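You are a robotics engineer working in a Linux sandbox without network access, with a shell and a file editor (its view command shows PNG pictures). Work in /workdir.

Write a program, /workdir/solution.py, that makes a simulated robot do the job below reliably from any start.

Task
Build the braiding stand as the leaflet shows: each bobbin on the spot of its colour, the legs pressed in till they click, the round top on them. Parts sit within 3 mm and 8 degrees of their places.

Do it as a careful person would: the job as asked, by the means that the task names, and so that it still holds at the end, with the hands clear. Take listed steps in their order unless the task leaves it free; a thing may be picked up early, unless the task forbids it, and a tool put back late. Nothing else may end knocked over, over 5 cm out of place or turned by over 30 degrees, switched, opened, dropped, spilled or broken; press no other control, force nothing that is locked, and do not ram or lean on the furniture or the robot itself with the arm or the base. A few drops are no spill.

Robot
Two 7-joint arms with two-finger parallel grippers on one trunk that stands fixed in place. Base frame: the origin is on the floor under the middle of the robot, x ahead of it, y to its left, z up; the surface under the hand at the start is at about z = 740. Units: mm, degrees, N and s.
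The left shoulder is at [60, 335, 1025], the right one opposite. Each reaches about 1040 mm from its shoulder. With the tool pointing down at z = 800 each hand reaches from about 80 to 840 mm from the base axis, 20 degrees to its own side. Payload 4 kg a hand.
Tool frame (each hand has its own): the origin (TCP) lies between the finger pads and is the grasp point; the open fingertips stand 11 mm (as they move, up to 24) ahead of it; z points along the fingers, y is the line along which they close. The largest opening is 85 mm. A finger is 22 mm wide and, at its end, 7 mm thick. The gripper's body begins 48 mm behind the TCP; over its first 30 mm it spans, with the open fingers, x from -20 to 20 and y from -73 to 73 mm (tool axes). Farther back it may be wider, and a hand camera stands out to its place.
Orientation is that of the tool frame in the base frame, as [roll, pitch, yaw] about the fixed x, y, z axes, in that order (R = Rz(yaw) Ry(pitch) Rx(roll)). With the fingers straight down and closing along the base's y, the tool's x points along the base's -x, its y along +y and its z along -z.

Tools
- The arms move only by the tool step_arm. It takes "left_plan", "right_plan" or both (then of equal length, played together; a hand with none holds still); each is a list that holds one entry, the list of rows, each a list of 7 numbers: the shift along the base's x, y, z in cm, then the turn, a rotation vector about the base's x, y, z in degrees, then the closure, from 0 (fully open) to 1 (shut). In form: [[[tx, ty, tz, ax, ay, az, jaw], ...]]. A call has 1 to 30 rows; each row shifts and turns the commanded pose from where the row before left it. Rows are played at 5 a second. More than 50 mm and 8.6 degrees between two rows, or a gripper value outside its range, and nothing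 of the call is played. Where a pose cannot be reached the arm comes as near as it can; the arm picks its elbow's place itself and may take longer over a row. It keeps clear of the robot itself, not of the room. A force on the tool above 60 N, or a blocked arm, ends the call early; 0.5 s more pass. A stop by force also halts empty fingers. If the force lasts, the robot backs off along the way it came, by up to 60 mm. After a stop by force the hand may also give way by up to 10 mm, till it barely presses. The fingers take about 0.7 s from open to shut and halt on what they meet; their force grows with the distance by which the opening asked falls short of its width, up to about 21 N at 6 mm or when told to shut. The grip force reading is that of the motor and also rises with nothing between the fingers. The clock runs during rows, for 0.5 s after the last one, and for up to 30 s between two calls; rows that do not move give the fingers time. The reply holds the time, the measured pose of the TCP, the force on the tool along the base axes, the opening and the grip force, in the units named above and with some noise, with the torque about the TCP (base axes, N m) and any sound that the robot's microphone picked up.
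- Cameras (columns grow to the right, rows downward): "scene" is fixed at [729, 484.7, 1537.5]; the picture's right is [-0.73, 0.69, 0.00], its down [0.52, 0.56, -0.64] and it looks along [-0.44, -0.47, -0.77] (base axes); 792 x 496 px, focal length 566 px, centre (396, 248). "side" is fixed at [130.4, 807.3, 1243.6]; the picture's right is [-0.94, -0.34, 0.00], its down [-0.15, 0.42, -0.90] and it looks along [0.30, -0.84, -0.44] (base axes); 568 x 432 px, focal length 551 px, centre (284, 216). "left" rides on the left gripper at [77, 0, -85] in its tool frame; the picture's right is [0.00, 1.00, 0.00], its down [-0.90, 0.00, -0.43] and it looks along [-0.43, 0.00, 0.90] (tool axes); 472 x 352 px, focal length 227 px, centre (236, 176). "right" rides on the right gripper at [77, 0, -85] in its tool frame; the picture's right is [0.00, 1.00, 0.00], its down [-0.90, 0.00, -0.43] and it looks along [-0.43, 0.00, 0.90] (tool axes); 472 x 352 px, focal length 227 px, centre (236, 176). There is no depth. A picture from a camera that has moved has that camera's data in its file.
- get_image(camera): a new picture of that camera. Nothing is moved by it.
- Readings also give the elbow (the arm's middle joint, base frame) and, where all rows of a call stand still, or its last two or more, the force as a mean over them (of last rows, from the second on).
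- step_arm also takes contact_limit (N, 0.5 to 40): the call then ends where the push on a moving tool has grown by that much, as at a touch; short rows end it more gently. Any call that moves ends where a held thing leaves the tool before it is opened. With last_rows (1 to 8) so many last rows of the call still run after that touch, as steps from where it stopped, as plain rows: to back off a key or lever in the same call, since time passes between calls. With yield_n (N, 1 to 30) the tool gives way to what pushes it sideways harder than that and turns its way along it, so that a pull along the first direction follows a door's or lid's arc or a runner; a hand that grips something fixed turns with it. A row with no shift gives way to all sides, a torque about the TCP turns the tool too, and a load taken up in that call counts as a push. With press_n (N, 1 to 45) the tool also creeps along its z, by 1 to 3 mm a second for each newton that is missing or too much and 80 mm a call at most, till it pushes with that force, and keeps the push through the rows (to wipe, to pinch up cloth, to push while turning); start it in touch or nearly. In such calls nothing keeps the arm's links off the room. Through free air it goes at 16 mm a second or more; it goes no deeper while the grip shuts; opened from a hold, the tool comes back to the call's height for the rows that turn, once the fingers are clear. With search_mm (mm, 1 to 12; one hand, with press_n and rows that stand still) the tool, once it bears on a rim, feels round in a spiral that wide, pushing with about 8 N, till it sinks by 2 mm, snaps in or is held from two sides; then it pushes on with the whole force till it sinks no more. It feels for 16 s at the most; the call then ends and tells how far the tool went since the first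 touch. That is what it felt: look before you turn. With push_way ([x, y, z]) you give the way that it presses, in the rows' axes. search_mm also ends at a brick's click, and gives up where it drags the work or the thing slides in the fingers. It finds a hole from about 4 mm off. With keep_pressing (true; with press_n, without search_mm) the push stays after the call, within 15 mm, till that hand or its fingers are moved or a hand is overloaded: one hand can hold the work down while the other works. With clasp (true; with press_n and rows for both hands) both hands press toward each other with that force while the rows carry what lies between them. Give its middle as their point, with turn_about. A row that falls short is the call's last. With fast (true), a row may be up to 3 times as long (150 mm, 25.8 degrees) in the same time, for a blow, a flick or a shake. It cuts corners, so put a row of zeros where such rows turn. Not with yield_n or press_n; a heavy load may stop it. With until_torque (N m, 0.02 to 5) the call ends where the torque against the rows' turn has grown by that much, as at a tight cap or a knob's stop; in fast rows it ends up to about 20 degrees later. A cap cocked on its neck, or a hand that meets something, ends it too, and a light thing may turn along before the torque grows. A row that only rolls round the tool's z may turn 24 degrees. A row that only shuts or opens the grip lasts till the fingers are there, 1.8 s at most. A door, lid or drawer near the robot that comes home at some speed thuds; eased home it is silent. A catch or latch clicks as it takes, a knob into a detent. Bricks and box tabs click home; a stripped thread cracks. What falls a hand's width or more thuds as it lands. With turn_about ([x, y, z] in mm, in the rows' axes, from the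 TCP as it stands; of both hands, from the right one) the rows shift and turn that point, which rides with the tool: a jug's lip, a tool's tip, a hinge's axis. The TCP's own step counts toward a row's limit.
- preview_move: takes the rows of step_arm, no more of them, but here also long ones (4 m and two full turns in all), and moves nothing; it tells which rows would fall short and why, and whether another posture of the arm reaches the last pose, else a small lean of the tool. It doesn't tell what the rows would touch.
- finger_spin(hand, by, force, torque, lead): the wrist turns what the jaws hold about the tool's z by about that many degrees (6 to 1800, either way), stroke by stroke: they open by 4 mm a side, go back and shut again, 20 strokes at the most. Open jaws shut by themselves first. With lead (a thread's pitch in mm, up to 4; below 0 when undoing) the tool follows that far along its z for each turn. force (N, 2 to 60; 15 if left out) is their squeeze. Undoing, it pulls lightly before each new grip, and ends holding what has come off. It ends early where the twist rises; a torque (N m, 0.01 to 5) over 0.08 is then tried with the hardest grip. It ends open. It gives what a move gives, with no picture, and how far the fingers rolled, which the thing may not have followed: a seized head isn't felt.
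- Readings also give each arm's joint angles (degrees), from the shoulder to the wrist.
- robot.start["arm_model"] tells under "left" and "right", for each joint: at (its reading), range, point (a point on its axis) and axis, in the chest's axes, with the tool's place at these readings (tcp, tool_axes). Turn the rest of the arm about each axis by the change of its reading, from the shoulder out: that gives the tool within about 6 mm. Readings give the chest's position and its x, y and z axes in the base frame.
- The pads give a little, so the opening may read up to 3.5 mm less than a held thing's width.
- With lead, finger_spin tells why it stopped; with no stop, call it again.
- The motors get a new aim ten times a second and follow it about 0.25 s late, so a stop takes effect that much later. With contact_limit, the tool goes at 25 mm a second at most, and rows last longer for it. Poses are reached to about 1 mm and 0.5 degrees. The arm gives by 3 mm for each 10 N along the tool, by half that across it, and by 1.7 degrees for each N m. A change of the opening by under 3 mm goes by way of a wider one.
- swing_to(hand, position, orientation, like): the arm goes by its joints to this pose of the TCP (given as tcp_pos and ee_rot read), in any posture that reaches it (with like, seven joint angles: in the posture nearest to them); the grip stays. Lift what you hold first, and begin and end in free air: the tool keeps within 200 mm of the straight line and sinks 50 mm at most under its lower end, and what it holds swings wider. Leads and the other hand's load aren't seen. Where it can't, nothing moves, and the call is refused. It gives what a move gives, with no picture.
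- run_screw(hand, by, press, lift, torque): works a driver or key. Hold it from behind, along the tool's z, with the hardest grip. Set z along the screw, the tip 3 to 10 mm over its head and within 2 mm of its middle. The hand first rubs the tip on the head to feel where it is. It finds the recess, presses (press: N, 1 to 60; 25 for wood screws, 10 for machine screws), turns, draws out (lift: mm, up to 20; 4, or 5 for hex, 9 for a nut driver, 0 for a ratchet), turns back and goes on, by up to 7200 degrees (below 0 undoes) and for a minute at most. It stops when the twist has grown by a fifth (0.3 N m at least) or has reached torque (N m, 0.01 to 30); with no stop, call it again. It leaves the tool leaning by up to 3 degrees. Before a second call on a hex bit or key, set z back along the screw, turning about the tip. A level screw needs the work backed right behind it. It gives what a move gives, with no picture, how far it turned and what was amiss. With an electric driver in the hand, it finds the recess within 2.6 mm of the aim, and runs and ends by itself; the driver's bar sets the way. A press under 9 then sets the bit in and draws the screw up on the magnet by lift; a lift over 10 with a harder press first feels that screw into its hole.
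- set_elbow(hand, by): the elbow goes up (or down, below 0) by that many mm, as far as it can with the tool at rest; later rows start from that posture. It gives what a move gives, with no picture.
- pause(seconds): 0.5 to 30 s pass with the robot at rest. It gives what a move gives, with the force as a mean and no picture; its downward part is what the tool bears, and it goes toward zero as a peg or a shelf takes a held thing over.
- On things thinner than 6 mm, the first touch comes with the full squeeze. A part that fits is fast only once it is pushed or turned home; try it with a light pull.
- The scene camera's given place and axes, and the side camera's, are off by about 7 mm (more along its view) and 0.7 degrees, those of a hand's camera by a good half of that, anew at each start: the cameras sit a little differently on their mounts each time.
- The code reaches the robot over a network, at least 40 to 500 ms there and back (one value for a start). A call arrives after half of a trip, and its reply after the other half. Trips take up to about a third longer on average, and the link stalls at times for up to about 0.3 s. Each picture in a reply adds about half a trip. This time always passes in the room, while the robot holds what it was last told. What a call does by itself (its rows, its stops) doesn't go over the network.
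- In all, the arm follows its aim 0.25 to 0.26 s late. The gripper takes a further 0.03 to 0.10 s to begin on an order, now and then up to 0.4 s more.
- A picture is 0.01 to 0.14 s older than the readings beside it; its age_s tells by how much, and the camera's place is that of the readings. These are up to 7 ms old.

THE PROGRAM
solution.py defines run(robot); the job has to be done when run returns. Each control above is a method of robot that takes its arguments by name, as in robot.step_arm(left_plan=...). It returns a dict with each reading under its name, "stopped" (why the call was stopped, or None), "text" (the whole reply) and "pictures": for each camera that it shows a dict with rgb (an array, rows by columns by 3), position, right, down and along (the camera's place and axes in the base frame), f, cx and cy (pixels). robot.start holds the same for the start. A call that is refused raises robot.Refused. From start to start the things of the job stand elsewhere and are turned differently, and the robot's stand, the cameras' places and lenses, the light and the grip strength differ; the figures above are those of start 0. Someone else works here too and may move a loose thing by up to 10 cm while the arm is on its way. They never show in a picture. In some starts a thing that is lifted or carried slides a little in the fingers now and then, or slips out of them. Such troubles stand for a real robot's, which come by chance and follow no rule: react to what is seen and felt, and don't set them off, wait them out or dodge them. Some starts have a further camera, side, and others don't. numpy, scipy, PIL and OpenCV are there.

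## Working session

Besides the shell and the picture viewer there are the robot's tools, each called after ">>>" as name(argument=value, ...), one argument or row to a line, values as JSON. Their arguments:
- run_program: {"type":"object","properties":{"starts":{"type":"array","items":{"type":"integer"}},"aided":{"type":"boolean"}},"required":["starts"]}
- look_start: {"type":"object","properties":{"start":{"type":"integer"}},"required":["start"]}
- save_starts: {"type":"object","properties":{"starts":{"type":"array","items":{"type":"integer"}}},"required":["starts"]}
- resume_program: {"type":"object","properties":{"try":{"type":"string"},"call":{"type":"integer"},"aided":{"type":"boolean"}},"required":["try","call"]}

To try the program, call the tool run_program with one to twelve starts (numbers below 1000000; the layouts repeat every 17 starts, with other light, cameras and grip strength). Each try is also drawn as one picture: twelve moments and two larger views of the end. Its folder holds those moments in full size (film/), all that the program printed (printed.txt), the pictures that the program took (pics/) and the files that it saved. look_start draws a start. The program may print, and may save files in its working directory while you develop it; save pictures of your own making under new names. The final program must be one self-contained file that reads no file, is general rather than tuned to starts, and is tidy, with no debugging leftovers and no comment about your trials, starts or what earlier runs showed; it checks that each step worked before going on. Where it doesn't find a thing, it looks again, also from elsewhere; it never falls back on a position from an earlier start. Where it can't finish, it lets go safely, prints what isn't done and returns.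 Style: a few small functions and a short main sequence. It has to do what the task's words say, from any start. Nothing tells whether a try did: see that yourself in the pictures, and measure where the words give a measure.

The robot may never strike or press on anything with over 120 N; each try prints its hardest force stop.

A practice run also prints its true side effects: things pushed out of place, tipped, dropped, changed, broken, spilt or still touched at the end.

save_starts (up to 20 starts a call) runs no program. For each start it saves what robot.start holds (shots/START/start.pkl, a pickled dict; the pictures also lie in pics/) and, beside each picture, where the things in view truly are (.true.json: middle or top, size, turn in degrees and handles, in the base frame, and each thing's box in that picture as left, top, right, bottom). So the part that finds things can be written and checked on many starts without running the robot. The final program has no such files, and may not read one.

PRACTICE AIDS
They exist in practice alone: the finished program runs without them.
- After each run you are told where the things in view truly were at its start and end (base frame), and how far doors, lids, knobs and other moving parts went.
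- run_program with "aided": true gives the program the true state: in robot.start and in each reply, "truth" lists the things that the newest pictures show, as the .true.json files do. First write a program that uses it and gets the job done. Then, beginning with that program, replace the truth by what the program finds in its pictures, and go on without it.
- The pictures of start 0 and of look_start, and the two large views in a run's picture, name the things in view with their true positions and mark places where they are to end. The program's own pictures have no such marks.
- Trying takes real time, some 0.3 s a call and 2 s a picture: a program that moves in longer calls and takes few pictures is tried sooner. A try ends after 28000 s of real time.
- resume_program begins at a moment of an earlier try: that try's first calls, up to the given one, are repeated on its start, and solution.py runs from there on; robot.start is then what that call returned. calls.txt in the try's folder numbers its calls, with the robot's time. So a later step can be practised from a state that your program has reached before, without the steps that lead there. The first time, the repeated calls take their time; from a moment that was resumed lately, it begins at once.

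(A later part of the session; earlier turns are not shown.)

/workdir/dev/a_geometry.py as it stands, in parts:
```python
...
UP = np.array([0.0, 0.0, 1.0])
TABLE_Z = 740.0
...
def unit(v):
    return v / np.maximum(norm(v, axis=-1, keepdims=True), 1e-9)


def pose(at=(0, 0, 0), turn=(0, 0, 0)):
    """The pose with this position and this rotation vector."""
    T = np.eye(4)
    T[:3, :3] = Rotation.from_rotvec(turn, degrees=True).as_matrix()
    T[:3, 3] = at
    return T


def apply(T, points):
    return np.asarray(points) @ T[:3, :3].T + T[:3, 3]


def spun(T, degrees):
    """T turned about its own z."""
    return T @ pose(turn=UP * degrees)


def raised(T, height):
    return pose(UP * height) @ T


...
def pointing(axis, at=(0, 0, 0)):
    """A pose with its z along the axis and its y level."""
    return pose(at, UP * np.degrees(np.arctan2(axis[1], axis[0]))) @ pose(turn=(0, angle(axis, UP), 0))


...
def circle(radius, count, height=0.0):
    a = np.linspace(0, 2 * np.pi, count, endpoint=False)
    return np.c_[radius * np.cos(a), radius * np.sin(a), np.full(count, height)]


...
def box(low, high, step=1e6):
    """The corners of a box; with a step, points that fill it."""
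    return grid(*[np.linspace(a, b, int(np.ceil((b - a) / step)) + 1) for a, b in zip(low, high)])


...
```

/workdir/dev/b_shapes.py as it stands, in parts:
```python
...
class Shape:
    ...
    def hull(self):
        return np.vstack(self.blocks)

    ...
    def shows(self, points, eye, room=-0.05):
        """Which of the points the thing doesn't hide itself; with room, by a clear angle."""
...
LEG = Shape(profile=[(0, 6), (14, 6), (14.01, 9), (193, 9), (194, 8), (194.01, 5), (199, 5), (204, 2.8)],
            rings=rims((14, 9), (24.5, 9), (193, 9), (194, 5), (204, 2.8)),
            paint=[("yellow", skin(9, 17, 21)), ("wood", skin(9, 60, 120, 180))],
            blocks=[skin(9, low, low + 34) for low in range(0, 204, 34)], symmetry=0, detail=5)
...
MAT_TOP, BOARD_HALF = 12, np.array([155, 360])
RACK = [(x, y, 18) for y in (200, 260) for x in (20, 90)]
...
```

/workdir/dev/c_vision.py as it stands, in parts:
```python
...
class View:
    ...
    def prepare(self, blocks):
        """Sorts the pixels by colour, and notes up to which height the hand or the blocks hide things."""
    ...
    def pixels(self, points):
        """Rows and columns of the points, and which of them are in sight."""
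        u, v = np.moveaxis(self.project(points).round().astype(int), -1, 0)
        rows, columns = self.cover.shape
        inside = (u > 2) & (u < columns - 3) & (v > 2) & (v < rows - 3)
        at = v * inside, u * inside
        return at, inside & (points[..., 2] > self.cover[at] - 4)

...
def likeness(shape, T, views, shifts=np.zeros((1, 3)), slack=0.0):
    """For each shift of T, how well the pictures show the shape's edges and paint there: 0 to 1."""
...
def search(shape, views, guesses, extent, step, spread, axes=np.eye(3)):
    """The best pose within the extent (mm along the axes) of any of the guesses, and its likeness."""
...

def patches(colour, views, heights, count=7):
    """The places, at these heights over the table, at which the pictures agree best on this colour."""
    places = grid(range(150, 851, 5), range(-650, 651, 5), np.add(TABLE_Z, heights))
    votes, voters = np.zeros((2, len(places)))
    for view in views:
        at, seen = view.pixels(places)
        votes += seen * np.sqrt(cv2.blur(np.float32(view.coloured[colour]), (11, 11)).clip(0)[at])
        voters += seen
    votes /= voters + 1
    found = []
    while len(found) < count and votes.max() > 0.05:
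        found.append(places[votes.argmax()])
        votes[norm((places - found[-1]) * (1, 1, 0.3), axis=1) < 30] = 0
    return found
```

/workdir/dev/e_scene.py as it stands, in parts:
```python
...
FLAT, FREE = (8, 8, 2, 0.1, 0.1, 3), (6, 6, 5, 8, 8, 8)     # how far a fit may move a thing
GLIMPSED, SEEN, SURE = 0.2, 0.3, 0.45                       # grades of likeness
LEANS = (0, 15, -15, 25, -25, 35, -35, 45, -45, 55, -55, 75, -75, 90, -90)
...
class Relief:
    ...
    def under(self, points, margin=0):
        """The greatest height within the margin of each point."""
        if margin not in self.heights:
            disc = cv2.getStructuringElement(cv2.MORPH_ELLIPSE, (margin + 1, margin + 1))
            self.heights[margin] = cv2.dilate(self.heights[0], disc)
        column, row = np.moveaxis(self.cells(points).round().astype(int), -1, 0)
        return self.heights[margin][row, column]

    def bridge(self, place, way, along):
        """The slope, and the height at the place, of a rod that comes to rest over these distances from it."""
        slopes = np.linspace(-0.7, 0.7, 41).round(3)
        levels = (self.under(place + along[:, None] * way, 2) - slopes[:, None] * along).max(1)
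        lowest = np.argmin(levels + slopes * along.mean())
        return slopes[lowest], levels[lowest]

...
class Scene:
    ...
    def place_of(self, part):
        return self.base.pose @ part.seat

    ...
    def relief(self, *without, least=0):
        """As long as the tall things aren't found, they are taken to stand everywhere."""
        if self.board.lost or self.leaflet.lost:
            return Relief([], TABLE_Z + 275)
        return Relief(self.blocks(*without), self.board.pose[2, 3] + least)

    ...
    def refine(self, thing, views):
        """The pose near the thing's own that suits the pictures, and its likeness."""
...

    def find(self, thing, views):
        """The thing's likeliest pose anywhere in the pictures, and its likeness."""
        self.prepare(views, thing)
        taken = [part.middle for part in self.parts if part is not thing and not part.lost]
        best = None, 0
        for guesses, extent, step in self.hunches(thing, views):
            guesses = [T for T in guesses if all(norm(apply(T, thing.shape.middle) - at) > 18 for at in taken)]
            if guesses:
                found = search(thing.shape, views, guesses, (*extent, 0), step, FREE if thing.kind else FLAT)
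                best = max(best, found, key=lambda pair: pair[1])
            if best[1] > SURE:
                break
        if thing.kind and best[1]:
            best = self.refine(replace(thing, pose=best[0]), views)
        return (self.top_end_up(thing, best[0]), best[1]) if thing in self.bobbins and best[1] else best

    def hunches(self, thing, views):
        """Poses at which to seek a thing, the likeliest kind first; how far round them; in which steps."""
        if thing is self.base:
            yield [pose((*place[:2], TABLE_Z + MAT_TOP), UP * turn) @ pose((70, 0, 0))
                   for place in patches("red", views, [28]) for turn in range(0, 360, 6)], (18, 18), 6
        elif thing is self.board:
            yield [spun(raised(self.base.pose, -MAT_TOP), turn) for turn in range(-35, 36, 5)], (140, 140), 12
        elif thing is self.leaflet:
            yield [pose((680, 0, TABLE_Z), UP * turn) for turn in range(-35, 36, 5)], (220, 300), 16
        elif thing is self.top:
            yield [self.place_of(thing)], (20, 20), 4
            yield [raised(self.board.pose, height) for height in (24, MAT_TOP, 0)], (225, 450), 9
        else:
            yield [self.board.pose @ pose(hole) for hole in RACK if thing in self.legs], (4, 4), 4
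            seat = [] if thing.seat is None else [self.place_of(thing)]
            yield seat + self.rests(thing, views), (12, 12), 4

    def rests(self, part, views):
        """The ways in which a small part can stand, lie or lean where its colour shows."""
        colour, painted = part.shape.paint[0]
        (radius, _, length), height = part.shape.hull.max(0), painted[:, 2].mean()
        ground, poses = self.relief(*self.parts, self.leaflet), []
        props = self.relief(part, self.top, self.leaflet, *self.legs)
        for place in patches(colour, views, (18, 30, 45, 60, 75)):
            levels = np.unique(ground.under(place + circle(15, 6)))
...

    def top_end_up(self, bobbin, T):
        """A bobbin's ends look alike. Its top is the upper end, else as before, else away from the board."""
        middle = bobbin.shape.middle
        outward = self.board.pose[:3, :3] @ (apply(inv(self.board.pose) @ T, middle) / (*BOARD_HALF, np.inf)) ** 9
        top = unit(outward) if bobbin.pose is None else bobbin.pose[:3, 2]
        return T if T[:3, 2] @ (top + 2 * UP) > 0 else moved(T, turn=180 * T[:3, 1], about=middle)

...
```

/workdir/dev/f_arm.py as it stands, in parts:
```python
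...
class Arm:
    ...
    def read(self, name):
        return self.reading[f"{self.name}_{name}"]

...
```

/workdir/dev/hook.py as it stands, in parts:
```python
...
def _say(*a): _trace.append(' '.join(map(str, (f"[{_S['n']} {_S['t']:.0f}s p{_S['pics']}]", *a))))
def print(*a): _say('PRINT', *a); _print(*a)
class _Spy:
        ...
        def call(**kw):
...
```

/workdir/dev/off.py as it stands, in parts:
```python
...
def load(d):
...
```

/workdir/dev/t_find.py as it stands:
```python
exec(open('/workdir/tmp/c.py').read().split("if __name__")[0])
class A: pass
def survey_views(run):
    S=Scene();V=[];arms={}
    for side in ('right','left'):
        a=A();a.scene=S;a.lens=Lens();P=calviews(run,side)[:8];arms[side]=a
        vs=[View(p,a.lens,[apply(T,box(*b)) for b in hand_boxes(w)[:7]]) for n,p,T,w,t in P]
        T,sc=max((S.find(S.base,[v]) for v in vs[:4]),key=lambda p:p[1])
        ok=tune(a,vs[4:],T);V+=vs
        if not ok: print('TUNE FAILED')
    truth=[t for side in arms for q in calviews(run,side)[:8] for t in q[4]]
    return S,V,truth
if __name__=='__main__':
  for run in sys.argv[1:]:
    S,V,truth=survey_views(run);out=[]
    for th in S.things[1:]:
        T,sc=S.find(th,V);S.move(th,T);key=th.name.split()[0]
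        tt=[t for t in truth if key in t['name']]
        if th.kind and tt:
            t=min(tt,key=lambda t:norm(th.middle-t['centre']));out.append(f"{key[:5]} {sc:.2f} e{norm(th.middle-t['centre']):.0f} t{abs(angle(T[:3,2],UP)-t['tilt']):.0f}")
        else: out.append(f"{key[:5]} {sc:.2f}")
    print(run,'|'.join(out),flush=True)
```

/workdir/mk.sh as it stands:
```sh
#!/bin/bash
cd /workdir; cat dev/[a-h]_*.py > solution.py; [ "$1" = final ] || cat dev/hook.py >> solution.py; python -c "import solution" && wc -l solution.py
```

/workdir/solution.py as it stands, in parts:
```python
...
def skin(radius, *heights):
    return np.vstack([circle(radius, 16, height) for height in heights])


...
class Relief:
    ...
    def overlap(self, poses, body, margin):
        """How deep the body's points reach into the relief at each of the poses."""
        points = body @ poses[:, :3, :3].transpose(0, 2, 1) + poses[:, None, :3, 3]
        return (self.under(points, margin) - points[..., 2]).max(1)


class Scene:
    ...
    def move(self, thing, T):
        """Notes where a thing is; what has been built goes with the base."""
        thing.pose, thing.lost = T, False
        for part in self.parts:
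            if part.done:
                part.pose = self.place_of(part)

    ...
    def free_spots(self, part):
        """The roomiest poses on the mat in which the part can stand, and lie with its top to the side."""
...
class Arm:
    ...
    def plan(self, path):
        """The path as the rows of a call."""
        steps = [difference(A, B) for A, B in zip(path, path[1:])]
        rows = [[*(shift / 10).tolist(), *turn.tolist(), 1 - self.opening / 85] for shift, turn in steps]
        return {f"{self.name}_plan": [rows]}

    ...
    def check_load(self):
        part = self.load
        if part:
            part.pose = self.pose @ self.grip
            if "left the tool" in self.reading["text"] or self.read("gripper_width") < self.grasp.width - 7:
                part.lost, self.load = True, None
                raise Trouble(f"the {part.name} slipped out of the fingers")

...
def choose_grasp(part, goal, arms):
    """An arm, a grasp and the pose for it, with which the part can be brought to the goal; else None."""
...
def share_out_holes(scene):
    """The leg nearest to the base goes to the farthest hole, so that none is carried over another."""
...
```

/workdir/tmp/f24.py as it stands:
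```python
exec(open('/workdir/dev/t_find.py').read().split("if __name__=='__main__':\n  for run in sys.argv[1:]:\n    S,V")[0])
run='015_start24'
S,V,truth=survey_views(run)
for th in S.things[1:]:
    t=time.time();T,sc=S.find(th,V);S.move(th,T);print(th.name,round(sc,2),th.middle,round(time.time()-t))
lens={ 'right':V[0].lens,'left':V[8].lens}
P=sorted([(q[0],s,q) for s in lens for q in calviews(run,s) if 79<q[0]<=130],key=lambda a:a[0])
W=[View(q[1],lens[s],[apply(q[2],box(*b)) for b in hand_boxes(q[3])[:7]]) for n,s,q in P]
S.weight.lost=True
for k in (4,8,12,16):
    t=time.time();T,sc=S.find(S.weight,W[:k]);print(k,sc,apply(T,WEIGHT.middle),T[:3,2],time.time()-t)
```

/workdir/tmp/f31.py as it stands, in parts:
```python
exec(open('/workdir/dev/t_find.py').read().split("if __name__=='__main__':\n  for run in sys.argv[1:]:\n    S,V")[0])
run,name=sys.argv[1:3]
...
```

View /workdir/tmp/yellow.png

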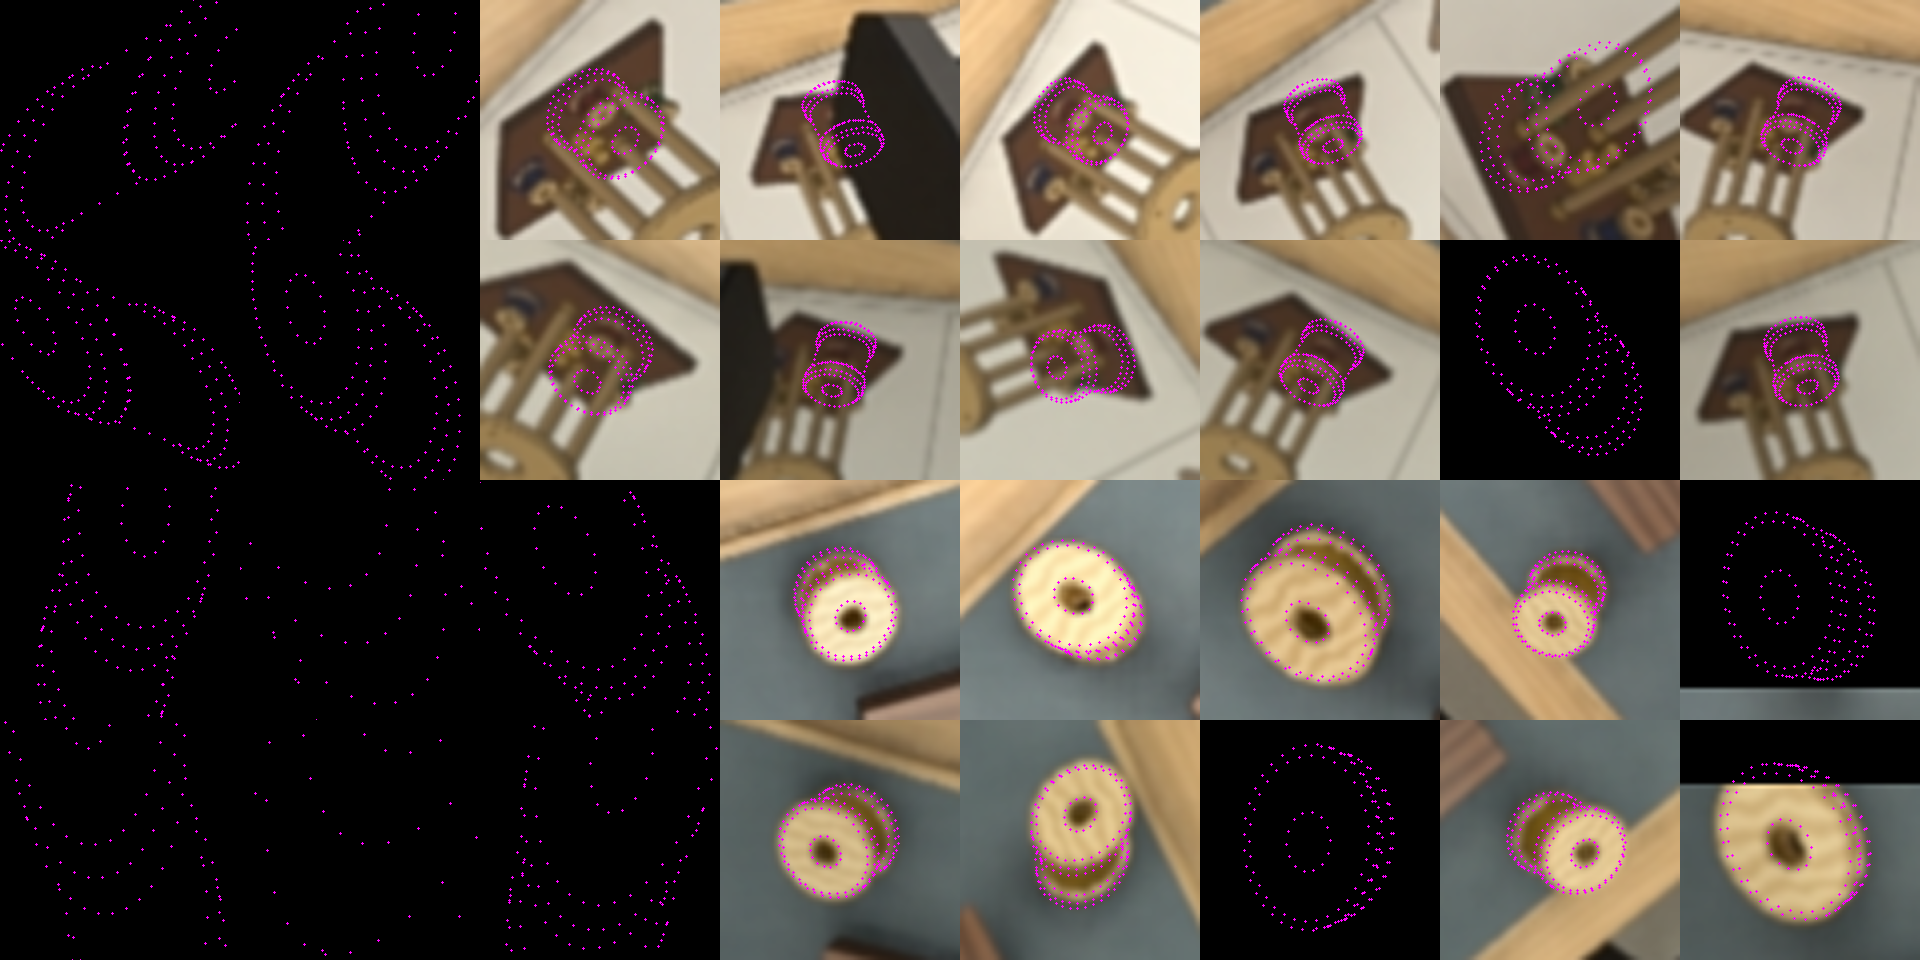

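```bash
cd /workdir && cat > tmp/ed.py <<'E'
def sub(f,a,b,n=1):
    f='/workdir/dev/'+f
    s=open(f).read(); assert s.count(a)>=1,(f,a); assert n==0 or s.count(a)==n,(f,a,s.count(a)); open(f,'w').write(s.replace(a,b))
def cut(f,a,b,new):
    f='/workdir/dev/'+f
    s=open(f).read(); i=s.index(a); j=s.index(b,i) if b else len(s); open(f,'w').write(s[:i]+new+s[j:])
E
python - <<'E'
exec(open('/workdir/tmp/ed.py').read())
cut('c_vision.py','def patches',None,'''def patches(colour, views, places, count=7):
    """Those of the places at which the pictures agree best on this colour."""
    votes, voters = np.zeros((2, len(places)))
    for view in views:
        at, seen = view.pixels(places)
        votes += seen * np.sqrt(cv2.blur(np.float32(view.coloured[colour]), (11, 11)).clip(0)[at])
        voters += seen
    votes /= voters + 1
    found = []
    while len(found) < count and votes.max() > 0.05:
        found.append(places[votes.argmax()])
        votes[norm(places - found[-1], axis=1) < 30] = 0
    return found
''')
e='e_scene.py'
cut(e,'    def find(','    def top_end_up','''    def find(self, thing, views):
        """The thing's likeliest pose anywhere in the pictures, and its likeness."""
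        self.prepare(views, thing)
        others, best = self.relief(thing, self.top), (None, 0)

        def has_room(T):
            middle = apply(T, thing.shape.middle)
            return not thing.kind or others.under(middle) < middle[2] + 6

        for guesses, extent, step in self.hunches(thing, views):
            guesses = list(filter(has_room, guesses))
            if guesses:
                T, score = search(thing.shape, views, guesses, (*extent, 0), step, FREE if thing.kind else FLAT)
                if score > best[1] and has_room(T):
                    best = T, score
            if best[1] > PLAIN:
                break
        if thing.kind and best[1]:
            best = self.refine(replace(thing, pose=best[0]), views)
        return (self.top_end_up(thing, best[0]), best[1]) if thing in self.bobbins and best[1] else best

    def hunches(self, thing, views):
        """Poses at which to seek a thing, the likeliest kind first; how far round them; in which steps."""
        places = box((150, -650, TABLE_Z + 28), (850, 650, TABLE_Z + 28), 5)
        if thing is self.base:
            yield [pose((*place[:2], TABLE_Z + MAT_TOP), UP * turn) @ pose((70, 0, 0))
                   for place in patches("red", views, places) for turn in range(0, 360, 6)], (18, 18), 6
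        elif thing is self.board:
            yield [spun(raised(self.base.pose, -MAT_TOP), turn) for turn in range(-35, 36, 5)], (140, 140), 12
        elif thing is self.leaflet:
            yield [pose((680, 0, TABLE_Z), UP * turn) for turn in range(-35, 36, 5)], (220, 300), 16
        elif thing is self.top:
            yield [self.place_of(thing)], (20, 20), 4
            yield [raised(self.board.pose, height) for height in (24, MAT_TOP, 0)], (225, 450), 9
        else:
            yield [self.board.pose @ pose(hole) for hole in RACK if thing in self.legs], (4, 4), 4
            yield [] if thing.seat is None else [self.place_of(thing)], (12, 12), 4
            for higher in (0, 20, 42):
                yield self.rests(thing, views, places + higher * UP), (12, 12), 4

    def rests(self, part, views, places):
        """The ways in which a small part can stand, lie or lean at those places where its colour shows."""
        colour, painted = part.shape.paint[0]
        (radius, _, length), height = part.shape.hull.max(0), painted[:, 2].mean()
        ground, props = self.relief(*self.parts, self.leaflet), self.relief(part, self.top, self.leaflet, *self.legs)
        poses = []
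        for place in patches(colour, views, places[self.relief(part, self.top).under(places) < places[:, 2] + 6]):
            levels = np.unique(ground.under(place + circle(15, 6)))
            poses += [pose((*place[:2], level)) for level in levels]
            for way in circle(1, 72 if part.shape is LEG else 18):
                leaning = props.bridge(place, way, np.linspace(0, length, 40) - height)
                for slope, level in {leaning, *((0, level) for level in levels)}:
                    axis = unit(way + slope * UP)
                    poses.append(pointing(axis, (*place[:2], level + radius * np.hypot(1, slope)) - height * axis))
        return poses

''')
sub(e,'GLIMPSED, SEEN, SURE = 0.2, 0.3, 0.45                       #','GLIMPSED, SEEN, SURE, PLAIN = 0.2, 0.3, 0.45, 0.57          #')
E
./mk.sh; (python dev/t_find.py 015_start20 015_start25 014_start5 015_start26 013_start9 014_start2 > tmp/o1.txt 2>&1 &) ; python tmp/f24.py | tail -4; time python dev/t_find.py 015_start31 015_start18 015_start23 014_start1; cat tmp/o1.txt
```

```text
1319 solution.py
4 0.6942996515213069 [355.58 -87.37 796.53] [-0.01 -0.    1.  ] 3.3673079013824463
8 0.6683971562623582 [355.37 -87.23 797.08] [-0. -0.  1.] 5.504807949066162
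12 0.6628571000634437 [355.31 -87.09 797.17] [-0.01 -0.    1.  ] 8.706446647644043
16 0.611360656083147 [355.14 -87.05 797.25] [-0. -0.  1.] 11.40605354309082
015_start31 board 0.60|leafl 0.69|round 0.79 e2 t1|leg 0.71 e1 t0|leg 0.70 e1 t0|leg 0.70 e1 t0|leg 0.70 e1 t0|red 0.59 e3 t2|green 0.62 e2 t1|yello 0.73 e2 t1|blue 0.49 e2 t6|count 0.66 e1 t1
015_start18 board 0.61|leafl 0.83|round 0.76 e2 t0|leg 0.70 e2 t0|leg 0.69 e1 t0|leg 0.69 e2 t0|leg 0.65 e1 t0|red 0.53 e1 t1|green 0.64 e3 t3|yello 0.67 e2 t2|blue 0.36 e1 t1|count 0.48 e1 t1
015_start23 board 0.59|leafl 0.81|round 0.78 e2 t1|leg 0.72 e1 t0|leg 0.70 e1 t0|leg 0.70 e1 t0|leg 0.70 e1 t0|red 0.64 e2 t3|green 0.52 e2 t3|yello 0.66 e2 t1|blue 0.62 e2 t5|count 0.52 e1 t1
014_start1 board 0.62|leafl 0.80|round 0.79 e1 t1|leg 0.66 e1 t0|leg 0.63 e1 t0|leg 0.66 e1 t0|leg 0.62 e2 t0|red 0.54 e0 t1|green 0.71 e2 t2|yello 0.64 e2 t2|blue 0.45 e1 t0|count 0.54 e1 t1
015_start20 board 0.63|leafl 0.79|round 0.78 e3 t0|leg 0.71 e1 t0|leg 0.69 e1 t0|leg 0.69 e1 t0|leg 0.71 e0 t0|red 0.60 e1 t1|green 0.59 e1 t1|yello 0.59 e1 t1|blue 0.61 e0 t4|count 0.59 e1 t1
015_start25 board 0.63|leafl 0.77|round 0.80 e2 t1|leg 0.76 e1 t0|leg 0.72 e1 t0|leg 0.72 e1 t0|leg 0.72 e1 t0|red 0.66 e2 t2|green 0.68 e2 t2|yello 0.66 e1 t2|blue 0.51 e1 t1|count 0.58 e1 t0
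014_start5 board 0.63|leafl 0.80|round 0.76 e2 t1|leg 0.75 e2 t1|leg 0.74 e2 t1|leg 0.73 e2 t1|leg 0.69 e2 t1|red 0.65 e3 t3|green 0.67 e2 t3|yello 0.73 e2 t1|blue 0.50 e2 t10|count 0.58 e1 t1
015_start26 board 0.62|leafl 0.65|round 0.77 e3 t1|leg 0.75 e2 t0|leg 0.73 e1 t0|leg 0.72 e1 t0|leg 0.72 e1 t0|red 0.68 e3 t6|green 0.64 e2 t6|yello 0.65 e2 t3|blue 0.65 e1 t1|count 0.58 e2 t1
013_start9 board 0.61|leafl 0.76|round 0.76 e1 t1|leg 0.72 e1 t0|leg 0.71 e1 t1|leg 0.67 e2 t0|leg 0.66 e1 t0|red 0.74 e2 t2|green 0.66 e2 t2|yello 0.58 e1 t0|blue 0.64 e3 t7|count 0.61 e1 t0
real	5m56.783s
user	5m49.329s
sys	0m1.031s
```

```bash
cd /workdir && cat > dev/drops.py <<'E'

# ---- development test: lets some parts fall on their way, to practise the recovery
_play = Arm.play
_D = {}
def _dropping_play(self, path, **options):
    if 'rng' not in _D:
        _D['rng'] = rng = np.random.default_rng(int(abs(sum(self.robot.start['left_tcp_pos']) * 1000 + self.robot.start['pictures']['left']['rgb'].sum())))
        sc = self.scene
        _D['due'] = [*rng.choice([sc.weight, *sc.bobbins], 2, replace=False), *rng.choice(sc.legs, 2, replace=False), sc.top]
    part = self.load
    if part in _D['due'] and not options and len(path) > 2 and norm(path[-1][:2, 3] - path[0][:2, 3]) > 60:
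        _D['due'].remove(part)
        k = max(2, int(round(_D['rng'].uniform(0.15, 1.0) * len(path))))
        _play(self, path[:k])
        _say('DROP', part.name, 'from', part.middle, 'base', self.scene.base.middle)
        self.opening = self.grasp.width + 5
        self.reading = self.call('step_arm', **self.plan([self.pose] * 3))
        self.opening = 0
        self.reading = self.call('step_arm', **self.plan([self.pose] * 4))
        self.check_load()
        return _play(self, [self.pose, *path[k:]])
    return _play(self, path, **options)
Arm.play = _dropping_play
E
cat > mk.sh <<'E'
#!/bin/bash
cd /workdir; cat dev/[a-h]_*.py > solution.py; [ "$1" = final ] || cat dev/hook.py >> solution.py; [ "$1" = drop ] && cat dev/drops.py >> solution.py; python -c "import solution" && wc -l solution.py
E
./mk.sh drop; cat > tmp/g1.py <<'E'
exec(open('/workdir/dev/t_find.py').read().split("if __name__=='__main__':\n  for run in sys.argv[1:]:\n    S,V")[0])
run='015_start31'
S,V,truth=survey_views(run)
for th in S.things[1:]:
    T,sc=S.find(th,V);S.move(th,T)
pickle.dump([(t.name,t.pose) for t in S.things],open('/workdir/tmp/scene31.pkl','wb'))
E
python tmp/g1.py; cat > tmp/g2.py <<'E'
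exec(open('/workdir/dev/off.py').read())
L=pickle.load(open('/workdir/runs/015_start31/log.pkl','rb'))
class R:
    start=L[0][2]; Refused=KeyError
    def preview_move(s,**k): return {'text':'ok'}
def call_on(*a): pass
S=Scene();arms=[Arm(R(),n,S) for n in('right','left')]
for t,(n,T) in zip(S.things,pickle.load(open('/workdir/tmp/scene31.pkl','rb'))): S.move(t,T)
share_out_holes(S)
def show(p,goal):
    t=time.time();r=choose_grasp(p,goal,arms)
    return f"{p.name} "+(f"{r[0].name} w{r[1].width}/{r[1].opening} in part {r[1].pose[:3, 3]} {r[1].pose[:3, 2] * 10} z {r[2][:3, 2] * 10}" if r else 'NONE')+f" {time.time()-t:.1f}s"
if __name__=='__main__':
  for p in S.parts:
    print(show(p,S.place_of(p))); p.done=True; p.pose=S.place_of(p)
  for p in [*S.legs,S.top]: p.done=False
  for t,(n,T) in zip(S.things,pickle.load(open('/workdir/tmp/scene31.pkl','rb'))):
    if not t.done: t.pose=T
  g=S.bobbins[1]; g.done=False; rng=np.random.default_rng(0); n=0
  while n<16:
    xy=rng.uniform(-80,80,2); a=rng.uniform(0,6.28); w=np.array([np.cos(a),np.sin(a),0])
    g.pose=pointing(w,apply(S.base.pose,(*xy,38))-19*w)
    if S.relief(g).overlap(g.pose[None],np.vstack([skin(18,0,10,20,30,38),skin(9,0,19,38)]),0)[0]>1.5: continue
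    n+=1;r=show(g,S.place_of(g))
    if 'NONE' in r: r+=' | '+show(g,S.free_spots(g)[0])
    if r.count('NONE')==2: r+=' | '+show(g,S.free_spots(g)[1])
    print(xy,round(np.degrees(a)),r,flush=True)
E
python tmp/g2.py
```

```text
1342 solution.py
counterweight left w28/42 in part [-0.  0. 34.] [  0.   0. -10.] z [  0.   0. -10.] 2.0s
red bobbin left w36/50 in part [ 2.59  0.   28.66] [-2.59  0.   -9.66] z [-0.   -2.59 -9.66] 2.9s
green bobbin right w36/50 in part [ 7.07  0.   26.07] [-7.07  0.   -7.07] z [-0.37  7.06 -7.07] 1.9s
yellow bobbin left w36/50 in part [-0.  0. 26.] [  0.   0. -10.] z [  0.   0. -10.] 2.9s
blue bobbin left w36/50 in part [-0.  0. 26.] [  0.   0. -10.] z [ -0.  -0. -10.] 2.8s
leg 1 left w18/32 in part [ -0.   0. 182.] [  0.   0. -10.] z [  0.   0. -10.] 1.0s
leg 3 left w18/32 in part [ -0.   0. 182.] [  0.   0. -10.] z [  0.   0. -10.] 0.8s
leg 2 left w18/32 in part [ -0.   0. 182.] [  0.   0. -10.] z [ -0.   0. -10.] 1.0s
leg 4 left w18/32 in part [ -0.   0. 182.] [  0.   0. -10.] z [  0.   0. -10.] 0.9s
round top left w55/69 in part [-0.  47.5 24. ] [  0.   0. -10.] z [  0.   0. -10.] 0.6s
[-77.36  50.12] 328 green bobbin NONE 1.9s | green bobbin NONE 2.1s | green bobbin right w38/52 in part [ -0. -10.  19.] [ 0. 10. -0.] z [ -0.  -0. -10.] 1.1s
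[69.61 50.54] 1 green bobbin NONE 1.9s | green bobbin NONE 1.4s | green bobbin right w38/52 in part [ -0. -10.  19.] [ 0. 10. -0.] z [  0.  -0. -10.] 0.6s
[ 57.18 -74.63] 263 green bobbin right w36/44 in part [11.31  0.   39.31] [-7.07  0.   -7.07] z [ 0.92  7.01 -7.07] 1.9s
[-51.9   58.11] 195 green bobbin NONE 1.9s | green bobbin NONE 1.7s | green bobbin right w38/52 in part [-0. 10. 19.] [  0. -10.  -0.] z [ -0.   0. -10.] 1.0s
[ 30.15 -17.77] 49 green bobbin NONE 2.0s | green bobbin NONE 1.8s | green bobbin NONE 1.0s
[-66.56  53.22] 283 green bobbin right w36/50 in part [19.66  0.   29.77] [-8.19  0.   -5.74] z [-1.31  5.58 -8.19] 2.8s
[-41.7   60.24] 21 green bobbin left w36/50 in part [11.31  0.   30.31] [-7.07  0.   -7.07] z [-6.6  -2.54 -7.07] 2.6s
[ 47.41 -43.1 ] 19 green bobbin NONE 2.2s | green bobbin NONE 1.7s | green bobbin left w36/50 in part [10.  0. 16.] [-10.   0.  -0.] z [ -0.  -0. -10.] 0.7s
[-48.08  70.74] 131 green bobbin right w36/50 in part [ 5.74  0.   30.19] [-5.74  0.   -8.19] z [ 5.41 -6.15 -5.74] 2.0s
[ 69.13 -61.61] 262 green bobbin right w36/50 in part [16.97  0.   38.97] [-7.07  0.   -7.07] z [ 0.95  7.01 -7.07] 1.9s
[68.39 74.87] 5 green bobbin NONE 1.8s | green bobbin NONE 1.8s | green bobbin right w38/52 in part [ -0. -10.  19.] [ 0. 10. -0.] z [-0.24  2.58 -9.66] 0.9s
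[58.18 76.99] 344 green bobbin left w36/50 in part [19.66  0.   29.77] [-8.19  0.   -5.74] z [-5.53  1.54 -8.19] 2.5s
[-56.2   75.62] 320 green bobbin right w36/50 in part [19.66  0.   29.77] [-8.19  0.   -5.74] z [-4.41  3.67 -8.19] 2.5s
[48.3  67.76] 96 green bobbin NONE 1.8s | green bobbin NONE 1.5s | green bobbin right w38/52 in part [ -0. -10.  19.] [ 0. 10. -0.] z [ 2.58  0.26 -9.66] 0.9s
[-69.43  54.61] 24 green bobbin left w36/50 in part [ 7.07  0.   35.07] [-7.07  0.   -7.07] z [-6.46 -2.88 -7.07] 2.5s
[ 24.42 -36.18] 253 green bobbin NONE 2.4s | green bobbin NONE 1.8s | green bobbin left w36/50 in part [10.  0. 22.] [-10.   0.  -0.] z [ -0.   0. -10.] 0.9s
```

>>> run_program(
  starts=[34,38,41,44,47,49],
  aided=true,
)

```text
start 34: the program ran to its end; ended at 1205 s after 473 calls; force stops 0; side effects: none; picture: runs/016_start34/film.png
truly, at the start (base frame, mm): round braiding top middle [455.0, -240.0, 773.0], turned -90.0 degrees; red silk bobbin middle [313.0, -333.0, 771.0], turned -21.0 degrees; blue silk bobbin middle [286.0, 162.0, 771.0], turned -75.0 degrees; yellow silk bobbin middle [297.0, 332.0, 771.0], turned -44.0 degrees; green silk bobbin middle [259.0, -205.0, 771.0], turned -33.0 degrees; brass counterweight middle [257.0, -52.0, 776.0], turned -9.0 degrees; stand leg middle [410.0, 265.0, 860.0], turned -90.0 degrees; stand leg middle [410.0, 205.0, 860.0], turned -90.0 degrees; stand leg middle [480.0, 265.0, 860.0], turned -90.0 degrees; stand leg middle [480.0, 205.0, 860.0], turned -90.0 degrees; braiding stand base middle [410.0, 5.0, 773.0], turned -90.0 degrees; braiding stand leaflet middle [677.0, 83.0, 873.0], turned -92.0 degrees; braiding stand board middle [390.0, 5.0, 756.0], turned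 -90.0 degrees
truly, at the end (base frame, mm): round braiding top middle [455.0, -240.0, 773.0], turned -90.0 degrees; red silk bobbin middle [340.0, 5.0, 791.0], turned -81.0 degrees; blue silk bobbin middle [410.0, -65.0, 791.0], turned -47.0 degrees; yellow silk bobbin middle [479.0, 5.0, 791.0], turned -121.0 degrees; green silk bobbin middle [409.0, 75.0, 791.0], turned 12.0 degrees; brass counterweight middle [409.0, 5.0, 788.0], turned 35.0 degrees; stand leg middle [410.0, 265.0, 860.0], turned -90.0 degrees; stand leg middle [368.0, -37.0, 860.0], turned -105.0 degrees; stand leg middle [480.0, 265.0, 860.0], turned -90.0 degrees; stand leg middle [571.0, 74.0, 749.0], turned 178.0 degrees
Trying again: the yellow bobbin slipped out of the fingers.
Trying again: the blue bobbin slipped out of the fingers.
Trying again: the leg 2 slipped out of the fingers.
Trying again: no hand can bring the leg 2 to its place.
Trying again: no hand can bring the leg 2 to its place.
Trying again: no hand can bring the leg 2 to its place.
Trying again: the leg 2 isn't where it was.
Trying again: the leg 2 isn't where it was.
Trying again: no hand can bring the leg 2 to its place.
Trying again: no hand can bring the leg 2 to its place.
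Trying again: the fingers didn't close on the leg 2.
Trying again: no hand can bring the leg 2 to its place.
Giving up: the leg 2 can't be put in its place.
Not in place: leg 2, leg 1, leg 4, round top.

start 38: the program ran to its end; ended at 645 s after 319 calls; force stops 0; side effects: none; picture: runs/016_start38/film.png
truly, at the start (base frame, mm): round braiding top middle [455.0, -340.0, 773.0], turned -90.0 degrees; red silk bobbin middle [299.0, -342.0, 771.0], turned 66.0 degrees; blue silk bobbin middle [497.0, 225.0, 771.0], turned -150.0 degrees; yellow silk bobbin middle [280.0, -110.0, 771.0], turned 9.0 degrees; green silk bobbin middle [433.0, -229.0, 771.0], turned -71.0 degrees; brass counterweight middle [259.0, 32.0, 776.0], turned -35.0 degrees; stand leg middle [410.0, 165.0, 860.0], turned -90.0 degrees; stand leg middle [410.0, 105.0, 860.0], turned -90.0 degrees; stand leg middle [480.0, 165.0, 860.0], turned -90.0 degrees; stand leg middle [480.0, 105.0, 860.0], turned -90.0 degrees; braiding stand base middle [410.0, -95.0, 773.0], turned -90.0 degrees; braiding stand board middle [390.0, -95.0, 756.0], turned -90.0 degrees; braiding stand leaflet middle [683.0, -179.0, 873.0], turned -92.0 degrees
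truly, at the end (base frame, mm): round braiding top middle [455.0, -340.0, 773.0], turned -90.0 degrees; red silk bobbin middle [340.0, -95.0, 791.0], turned 6.0 degrees; blue silk bobbin middle [406.0, 141.0, 790.0], turned -92.0 degrees; yellow silk bobbin middle [480.0, -95.0, 791.0], turned 24.0 degrees; green silk bobbin middle [410.0, -25.0, 791.0], turned -55.0 degrees; brass counterweight middle [411.0, -95.0, 788.0], turned -80.0 degrees; stand leg middle [410.0, 165.0, 860.0], turned -90.0 degrees; stand leg middle [410.0, 105.0, 860.0], turned -90.0 degrees; stand leg middle [491.0, 182.0, 860.0], turned -88.0 degrees; stand leg middle [488.0, 88.0, 860.0], turned -90.0 degrees
Trying again: the green bobbin slipped out of the fingers.
Trying again: the blue bobbin slipped out of the fingers.
Trying again: no hand can bring the blue bobbin to its place.
Trying again: no hand can bring the blue bobbin to its place.
Trying again: no hand can bring the blue bobbin to its place.
Trying again: no hand can bring the blue bobbin to its place.
Trying again: no hand can bring the blue bobbin to its place.
Trying again: no hand can bring the blue bobbin to its place.
Trying again: no hand can bring the blue bobbin to its place.
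Trying again: no hand can bring the blue bobbin to its place.
Trying again: no hand can bring the blue bobbin to its place.
Giving up: the blue bobbin can't be put in its place.
Not in place: blue bobbin, leg 1, leg 2, leg 3, leg 4, round top.

start 41: the program ran to its end; ended at 627 s after 365 calls; force stops 0; side effects: none; picture: runs/016_start41/film.png
truly, at the start (base frame, mm): round braiding top middle [455.0, -290.0, 773.0], turned -90.0 degrees; red silk bobbin middle [378.0, -399.0, 771.0], turned -78.0 degrees; blue silk bobbin middle [325.0, 281.0, 771.0], turned -26.0 degrees; yellow silk bobbin middle [440.0, 301.0, 771.0], turned -179.0 degrees; green silk bobbin middle [332.0, -185.0, 771.0], turned 36.0 degrees; brass counterweight middle [268.0, -141.0, 776.0], turned -72.0 degrees; stand leg middle [410.0, 215.0, 860.0], turned -90.0 degrees; stand leg middle [410.0, 155.0, 860.0], turned -90.0 degrees; stand leg middle [480.0, 215.0, 860.0], turned -90.0 degrees; stand leg middle [480.0, 155.0, 860.0], turned -90.0 degrees; braiding stand base middle [410.0, -45.0, 773.0], turned -90.0 degrees; braiding stand board middle [390.0, -45.0, 756.0], turned -90.0 degrees; braiding stand leaflet middle [683.0, 9.0, 873.0], turned -86.0 degrees
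truly, at the end (base frame, mm): round braiding top middle [455.0, -290.0, 773.0], turned -90.0 degrees; red silk bobbin middle [340.0, -46.0, 791.0], turned -46.0 degrees; blue silk bobbin middle [325.0, 281.0, 771.0], turned -26.0 degrees; yellow silk bobbin middle [440.0, 301.0, 771.0], turned -179.0 degrees; green silk bobbin middle [279.0, 153.0, 770.0], turned 0.0 degrees; brass counterweight middle [410.0, -45.0, 788.0], turned -38.0 degrees; stand leg middle [410.0, 215.0, 860.0], turned -90.0 degrees; stand leg middle [410.0, 155.0, 860.0], turned -90.0 degrees; stand leg middle [480.0, 215.0, 860.0], turned -90.0 degrees; stand leg middle [480.0, 155.0, 860.0], turned -90.0 degrees
Trying again: the counterweight slipped out of the fingers.
Trying again: the green bobbin slipped out of the fingers.
Trying again: the green bobbin had to be moved first.
Trying again: the green bobbin slipped out of the fingers.
Trying again: the green bobbin had to be moved first.
Trying again: the green bobbin had to be moved first.
Trying again: the green bobbin had to be moved first.
Trying again: the green bobbin had to be moved first.
Trying again: the green bobbin had to be moved first.
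Trying again: the green bobbin had to be moved first.
Trying again: the green bobbin had to be moved first.
Giving up: the green bobbin can't be put in its place.
Not in place: green bobbin, yellow bobbin, blue bobbin, leg 1, leg 2, leg 3, leg 4, round top.

start 44: the program ran to its end; ended at 1455 s after 520 calls; force stops 0; side effects: none; picture: runs/016_start44/film.png
truly, at the start (base frame, mm): round braiding top middle [555.0, -240.0, 773.0], turned -90.0 degrees; red silk bobbin middle [427.0, -289.0, 771.0], turned -105.0 degrees; blue silk bobbin middle [532.0, 340.0, 771.0], turned -167.0 degrees; yellow silk bobbin middle [635.0, 206.0, 771.0], turned 113.0 degrees; green silk bobbin middle [336.0, -304.0, 771.0], turned -91.0 degrees; brass counterweight middle [447.0, 137.0, 776.0], turned -162.0 degrees; stand leg middle [510.0, 265.0, 860.0], turned -90.0 degrees; stand leg middle [510.0, 205.0, 860.0], turned -90.0 degrees; stand leg middle [580.0, 265.0, 860.0], turned -90.0 degrees; stand leg middle [580.0, 205.0, 860.0], turned -90.0 degrees; braiding stand base middle [510.0, 5.0, 773.0], turned -90.0 degrees; braiding stand board middle [490.0, 5.0, 756.0], turned -90.0 degrees
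truly, at the end (base frame, mm): round braiding top middle [555.0, -240.0, 773.0], turned -90.0 degrees; red silk bobbin middle [440.0, 4.0, 791.0], turned -78.0 degrees; blue silk bobbin middle [532.0, 340.0, 771.0], turned -167.0 degrees; yellow silk bobbin middle [635.0, 206.0, 771.0], turned 113.0 degrees; green silk bobbin middle [227.0, -27.0, 64.0], turned 170.0 degrees; brass counterweight middle [510.0, 6.0, 788.0], turned -162.0 degrees; stand leg middle [510.0, 265.0, 860.0], turned -90.0 degrees; stand leg middle [510.0, 205.0, 860.0], turned -90.0 degrees; stand leg middle [580.0, 265.0, 860.0], turned -90.0 degrees; stand leg middle [580.0, 205.0, 860.0], turned -90.0 degrees
Trying again: the red bobbin isn't where it was.
Trying again: the green bobbin slipped out of the fingers.
Trying again: the green bobbin is nowhere to be seen.
Trying again: the green bobbin is nowhere to be seen.
Trying again: the green bobbin is nowhere to be seen.
Trying again: the green bobbin is nowhere to be seen.
Trying again: the green bobbin is nowhere to be seen.
Trying again: the green bobbin is nowhere to be seen.
Trying again: the green bobbin is nowhere to be seen.
Trying again: the green bobbin is nowhere to be seen.
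Trying again: the green bobbin is nowhere to be seen.
Giving up: the green bobbin can't be put in its place.
Not in place: green bobbin, yellow bobbin, blue bobbin, leg 3, leg 1, leg 2, leg 4, round top.

start 47: the program ran to its end; ended at 1659 s after 518 calls; force stops 0; side effects: braid weight on the floor; picture: runs/016_start47/film.png
truly, at the start (base frame, mm): round braiding top middle [555.0, -240.0, 773.0], turned -90.0 degrees; red silk bobbin middle [350.0, -352.0, 771.0], turned 171.0 degrees; blue silk bobbin middle [367.0, 32.0, 771.0], turned 178.0 degrees; yellow silk bobbin middle [357.0, 329.0, 771.0], turned 87.0 degrees; green silk bobbin middle [342.0, -17.0, 771.0], turned 0.0 degrees; brass counterweight middle [545.0, -345.0, 776.0], turned -76.0 degrees; stand leg middle [510.0, 265.0, 860.0], turned -90.0 degrees; stand leg middle [510.0, 205.0, 860.0], turned -90.0 degrees; stand leg middle [580.0, 265.0, 860.0], turned -90.0 degrees; stand leg middle [580.0, 205.0, 860.0], turned -90.0 degrees; braiding stand base middle [510.0, 5.0, 773.0], turned -90.0 degrees; braiding stand board middle [490.0, 5.0, 756.0], turned -90.0 degrees
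truly, at the end (base frame, mm): round braiding top middle [555.0, -240.0, 773.0], turned -90.0 degrees; red silk bobbin middle [350.0, -352.0, 771.0], turned 171.0 degrees; blue silk bobbin middle [367.0, 32.0, 771.0], turned 178.0 degrees; yellow silk bobbin middle [357.0, 329.0, 771.0], turned 87.0 degrees; green silk bobbin middle [342.0, -17.0, 771.0], turned 0.0 degrees; brass counterweight middle [146.0, 200.0, 14.0], turned 137.0 degrees; stand leg middle [510.0, 265.0, 860.0], turned -90.0 degrees; stand leg middle [510.0, 205.0, 860.0], turned -90.0 degrees; stand leg middle [580.0, 265.0, 860.0], turned -90.0 degrees; stand leg middle [580.0, 205.0, 860.0], turned -90.0 degrees
Trying again: the counterweight slipped out of the fingers.
Trying again: the counterweight is nowhere to be seen.
Trying again: the counterweight isn't where it was.
Trying again: the counterweight is nowhere to be seen.
Trying again: the counterweight is nowhere to be seen.
Trying again: the counterweight is nowhere to be seen.
Trying again: no hand can bring the counterweight to its place.
Trying again: no hand can bring the counterweight to its place.
Trying again: the counterweight isn't where it was.
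Trying again: no hand can bring the counterweight to its place.
Giving up: the counterweight can't be put in its place.
Not in place: counterweight, red bobbin, green bobbin, yellow bobbin, blue bobbin, leg 3, leg 1, leg 2, leg 4, round top.

start 49: the program ran to its end; ended at 970 s after 508 calls; force stops 0; side effects: none; picture: runs/016_start49/film.png
truly, at the start (base frame, mm): round braiding top middle [455.0, -240.0, 773.0], turned -90.0 degrees; red silk bobbin middle [346.0, -225.0, 771.0], turned -88.0 degrees; blue silk bobbin middle [252.0, 173.0, 771.0], turned 94.0 degrees; yellow silk bobbin middle [528.0, 345.0, 771.0], turned -127.0 degrees; green silk bobbin middle [346.0, 135.0, 771.0], turned -97.0 degrees; brass counterweight middle [328.0, -328.0, 776.0], turned 69.0 degrees; stand leg middle [410.0, 265.0, 860.0], turned -90.0 degrees; stand leg middle [410.0, 205.0, 860.0], turned -90.0 degrees; stand leg middle [480.0, 265.0, 860.0], turned -90.0 degrees; stand leg middle [480.0, 205.0, 860.0], turned -90.0 degrees; braiding stand base middle [410.0, 5.0, 773.0], turned -90.0 degrees; braiding stand board middle [390.0, 5.0, 756.0], turned -90.0 degrees; braiding stand leaflet middle [695.0, 123.0, 873.0], turned -93.0 degrees
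truly, at the end (base frame, mm): round braiding top middle [455.0, -240.0, 773.0], turned -90.0 degrees; red silk bobbin middle [340.0, 5.0, 791.0], turned -45.0 degrees; blue silk bobbin middle [410.0, -65.0, 791.0], turned 33.0 degrees; yellow silk bobbin middle [481.0, 5.0, 791.0], turned -172.0 degrees; green silk bobbin middle [411.0, 75.0, 791.0], turned -128.0 degrees; brass counterweight middle [410.0, 5.0, 788.0], turned -174.0 degrees; stand leg middle [410.0, 265.0, 860.0], turned -90.0 degrees; stand leg middle [367.0, 122.0, 777.0], turned 17.0 degrees; stand leg middle [480.0, 265.0, 860.0], turned -90.0 degrees; stand leg middle [480.0, 205.0, 860.0], turned -90.0 degrees
Trying again: the counterweight slipped out of the fingers.
Trying again: the red bobbin slipped out of the fingers.
Trying again: the leg 1 slipped out of the fingers.
Trying again: stopped in row 3 (right hand): the held thing left the tool; the commanded pose is now the measured one.
Trying again: the fingers didn't close on the leg 1.
Trying again: the fingers didn't close on the leg 1.
Trying again: stopped in row 3 (right hand): the held thing left the tool; the commanded pose is now the measured one.
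Trying again: stopped in row 3 (right hand): the held thing left the tool; the commanded pose is now the measured one.
Trying again: stopped in row 3 (right hand): the held thing left the tool; the commanded pose is now the measured one.
Trying again: stopped in row 3 (right hand): the held thing left the tool; the commanded pose is now the measured one.
Trying again: the fingers didn't close on the leg 1.
Trying again: the leg 1 slipped out of the fingers.
Giving up: the leg 1 can't be put in its place.
Not in place: leg 1, leg 3, leg 4, leg 2, round top.
```

```bash
cd /workdir && for s in 34 38 41 44 47 49; do echo "-- $s"; grep -A4 DROP runs/016_start$s/trace.txt | grep -E "DROP|find" | cut -c1-130; done; python - <<'E'
import cv2,glob,numpy as np
ims=[]
for s in (34,38,41,49):
    f=sorted(glob.glob(f'/workdir/runs/016_start{s}/film/*'))
    im=cv2.imread(f[-1]); print(f[-3:],im.shape); ims.append(cv2.resize(im,(792,496)))
cv2.imwrite('/workdir/tmp/a.png',np.vstack([np.hstack(ims[:2]),np.hstack(ims[2:])]))
E
```

```text
-- 34
[169 351s p52] DROP yellow bobbin from [309.2 179.4 869.1] base [409.8   4.8 773. ]
[182 383s p56] find yellow bobbin 0.79 at [362.8 221.9 771.4] tilt 0.6/180 err [-0.2 -0.1  0.4] 
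[228 462s p66] DROP blue bobbin from [322.1  99.2 873.2] base [411.1   4.4 773.2]
[241 493s p70] find blue bobbin 0.65 at [303.9 120.8 770.7] tilt 89.6/90 err [-0.1 -0.2  0.7] 
[315 619s p84] DROP leg 2 from [472.1 135.7 948.4] base [409.3   5.5 772.9]
[329 646s p88] find leg 2 0.45 at [578.6  61.  744.5] tilt 86.8/90 err [  7.6 -13.   -4.5] (23s)
-- 38
[134 247s p42] DROP green bobbin from [ 420.3 -129.2  874.5] base [409.5 -95.7 773.3]
[148 275s p46] find green bobbin 0.77 at [ 420.5 -131.1  791.9] tilt 0.4/0 err [ 0.5 -2.1  0.9] 
[222 376s p64] DROP blue bobbin from [ 472.6  120.9 1019.2] base [409.7 -94.5 773.2]
[239 403s p68] find blue bobbin 0.58 at [404.5 141.3 789.6] tilt 86.9/90 err [-1.5  0.3 -0.4] 
-- 41
[76 168s p27] DROP counterweight from [ 297.7 -121.1  850.9] base [410.5 -43.5 773.4]
[89 196s p31] find counterweight 0.68 at [ 298.4 -119.1  775.8] tilt 0.6/0 err [ 0.4  1.9 -0.2] 
[166 306s p50] DROP green bobbin from [388.3 -24.7 869.9] base [410.9 -43.2 773. ]
[180 333s p54] find green bobbin 0.64 at [344.3  12.5 790.9] tilt 89.6/90 err [0.3 1.5 0.9] 
-- 44
[148 247s p50] DROP green bobbin from [225. -58. 848.] base [509.1   4.5 773.1]
[161 274s p54] find green bobbin 0.24 at [445.2  30.  827.9] tilt 53.3/90 err [218.2  57.  763.9] (4s)
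[170 299s p58] find green bobbin 0.22 at [509.5  79.4 764.7] tilt 80.8/90 err [282.5 106.4 700.7] (7s)
-- 47
[70 162s p27] DROP counterweight from [ 531.4 -202.   859.6] base [510.    6.2 773.2]
[82 183s p31] find counterweight 0.41 at [582.2   9.5 777.3] tilt 121.1/90 err [ 436.2 -190.5  763.3] 
[92 207s p35] find counterweight 0.36 at [575.1   4.5 790.4] tilt 28.0/90 err [ 429.1 -195.5  776.4] (7s)
-- 49
[80 171s p27] DROP counterweight from [400.2 -38.7 864.9] base [411.2   6.4 773.8]
[95 202s p31] find counterweight 0.64 at [399.9 -38.2 795.8] tilt 0.2/0 err [ 0.9  0.8 -0.2] 
[140 263s p41] DROP red bobbin from [342.2 -54.  853.5] base [410.3   4.2 772.5]
[154 290s p45] find red bobbin 0.63 at [342.8 -52.2 792.3] tilt 2.6/0 err [1.8 1.8 1.3] 
[290 483s p77] DROP leg 1 from [404.8 171.1 948.7] base [411.2   6.8 773.1]
[306 510s p81] find leg 1 0.60 at [377.3 113.9 776.4] tilt 79.1/79 err [ 1.3 -2.1 -1.6] (9s)
['/workdir/runs/016_start34/film/09_935s.png', '/workdir/runs/016_start34/film/10_1061s.png', '/workdir/runs/016_start34/film/11_1205s.png'] (400, 640, 3)
['/workdir/runs/016_start38/film/09_414s.png', '/workdir/runs/016_start38/film/10_519s.png', '/workdir/runs/016_start38/film/11_645s.png'] (400, 640, 3)
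['/workdir/runs/016_start41/film/09_429s.png', '/workdir/runs/016_start41/film/10_532s.png', '/workdir/runs/016_start41/film/11_627s.png'] (400, 640, 3)
['/workdir/runs/016_start49/film/09_665s.png', '/workdir/runs/016_start49/film/10_892s.png', '/workdir/runs/016_start49/film/11_970s.png'] (400, 640, 3)
```

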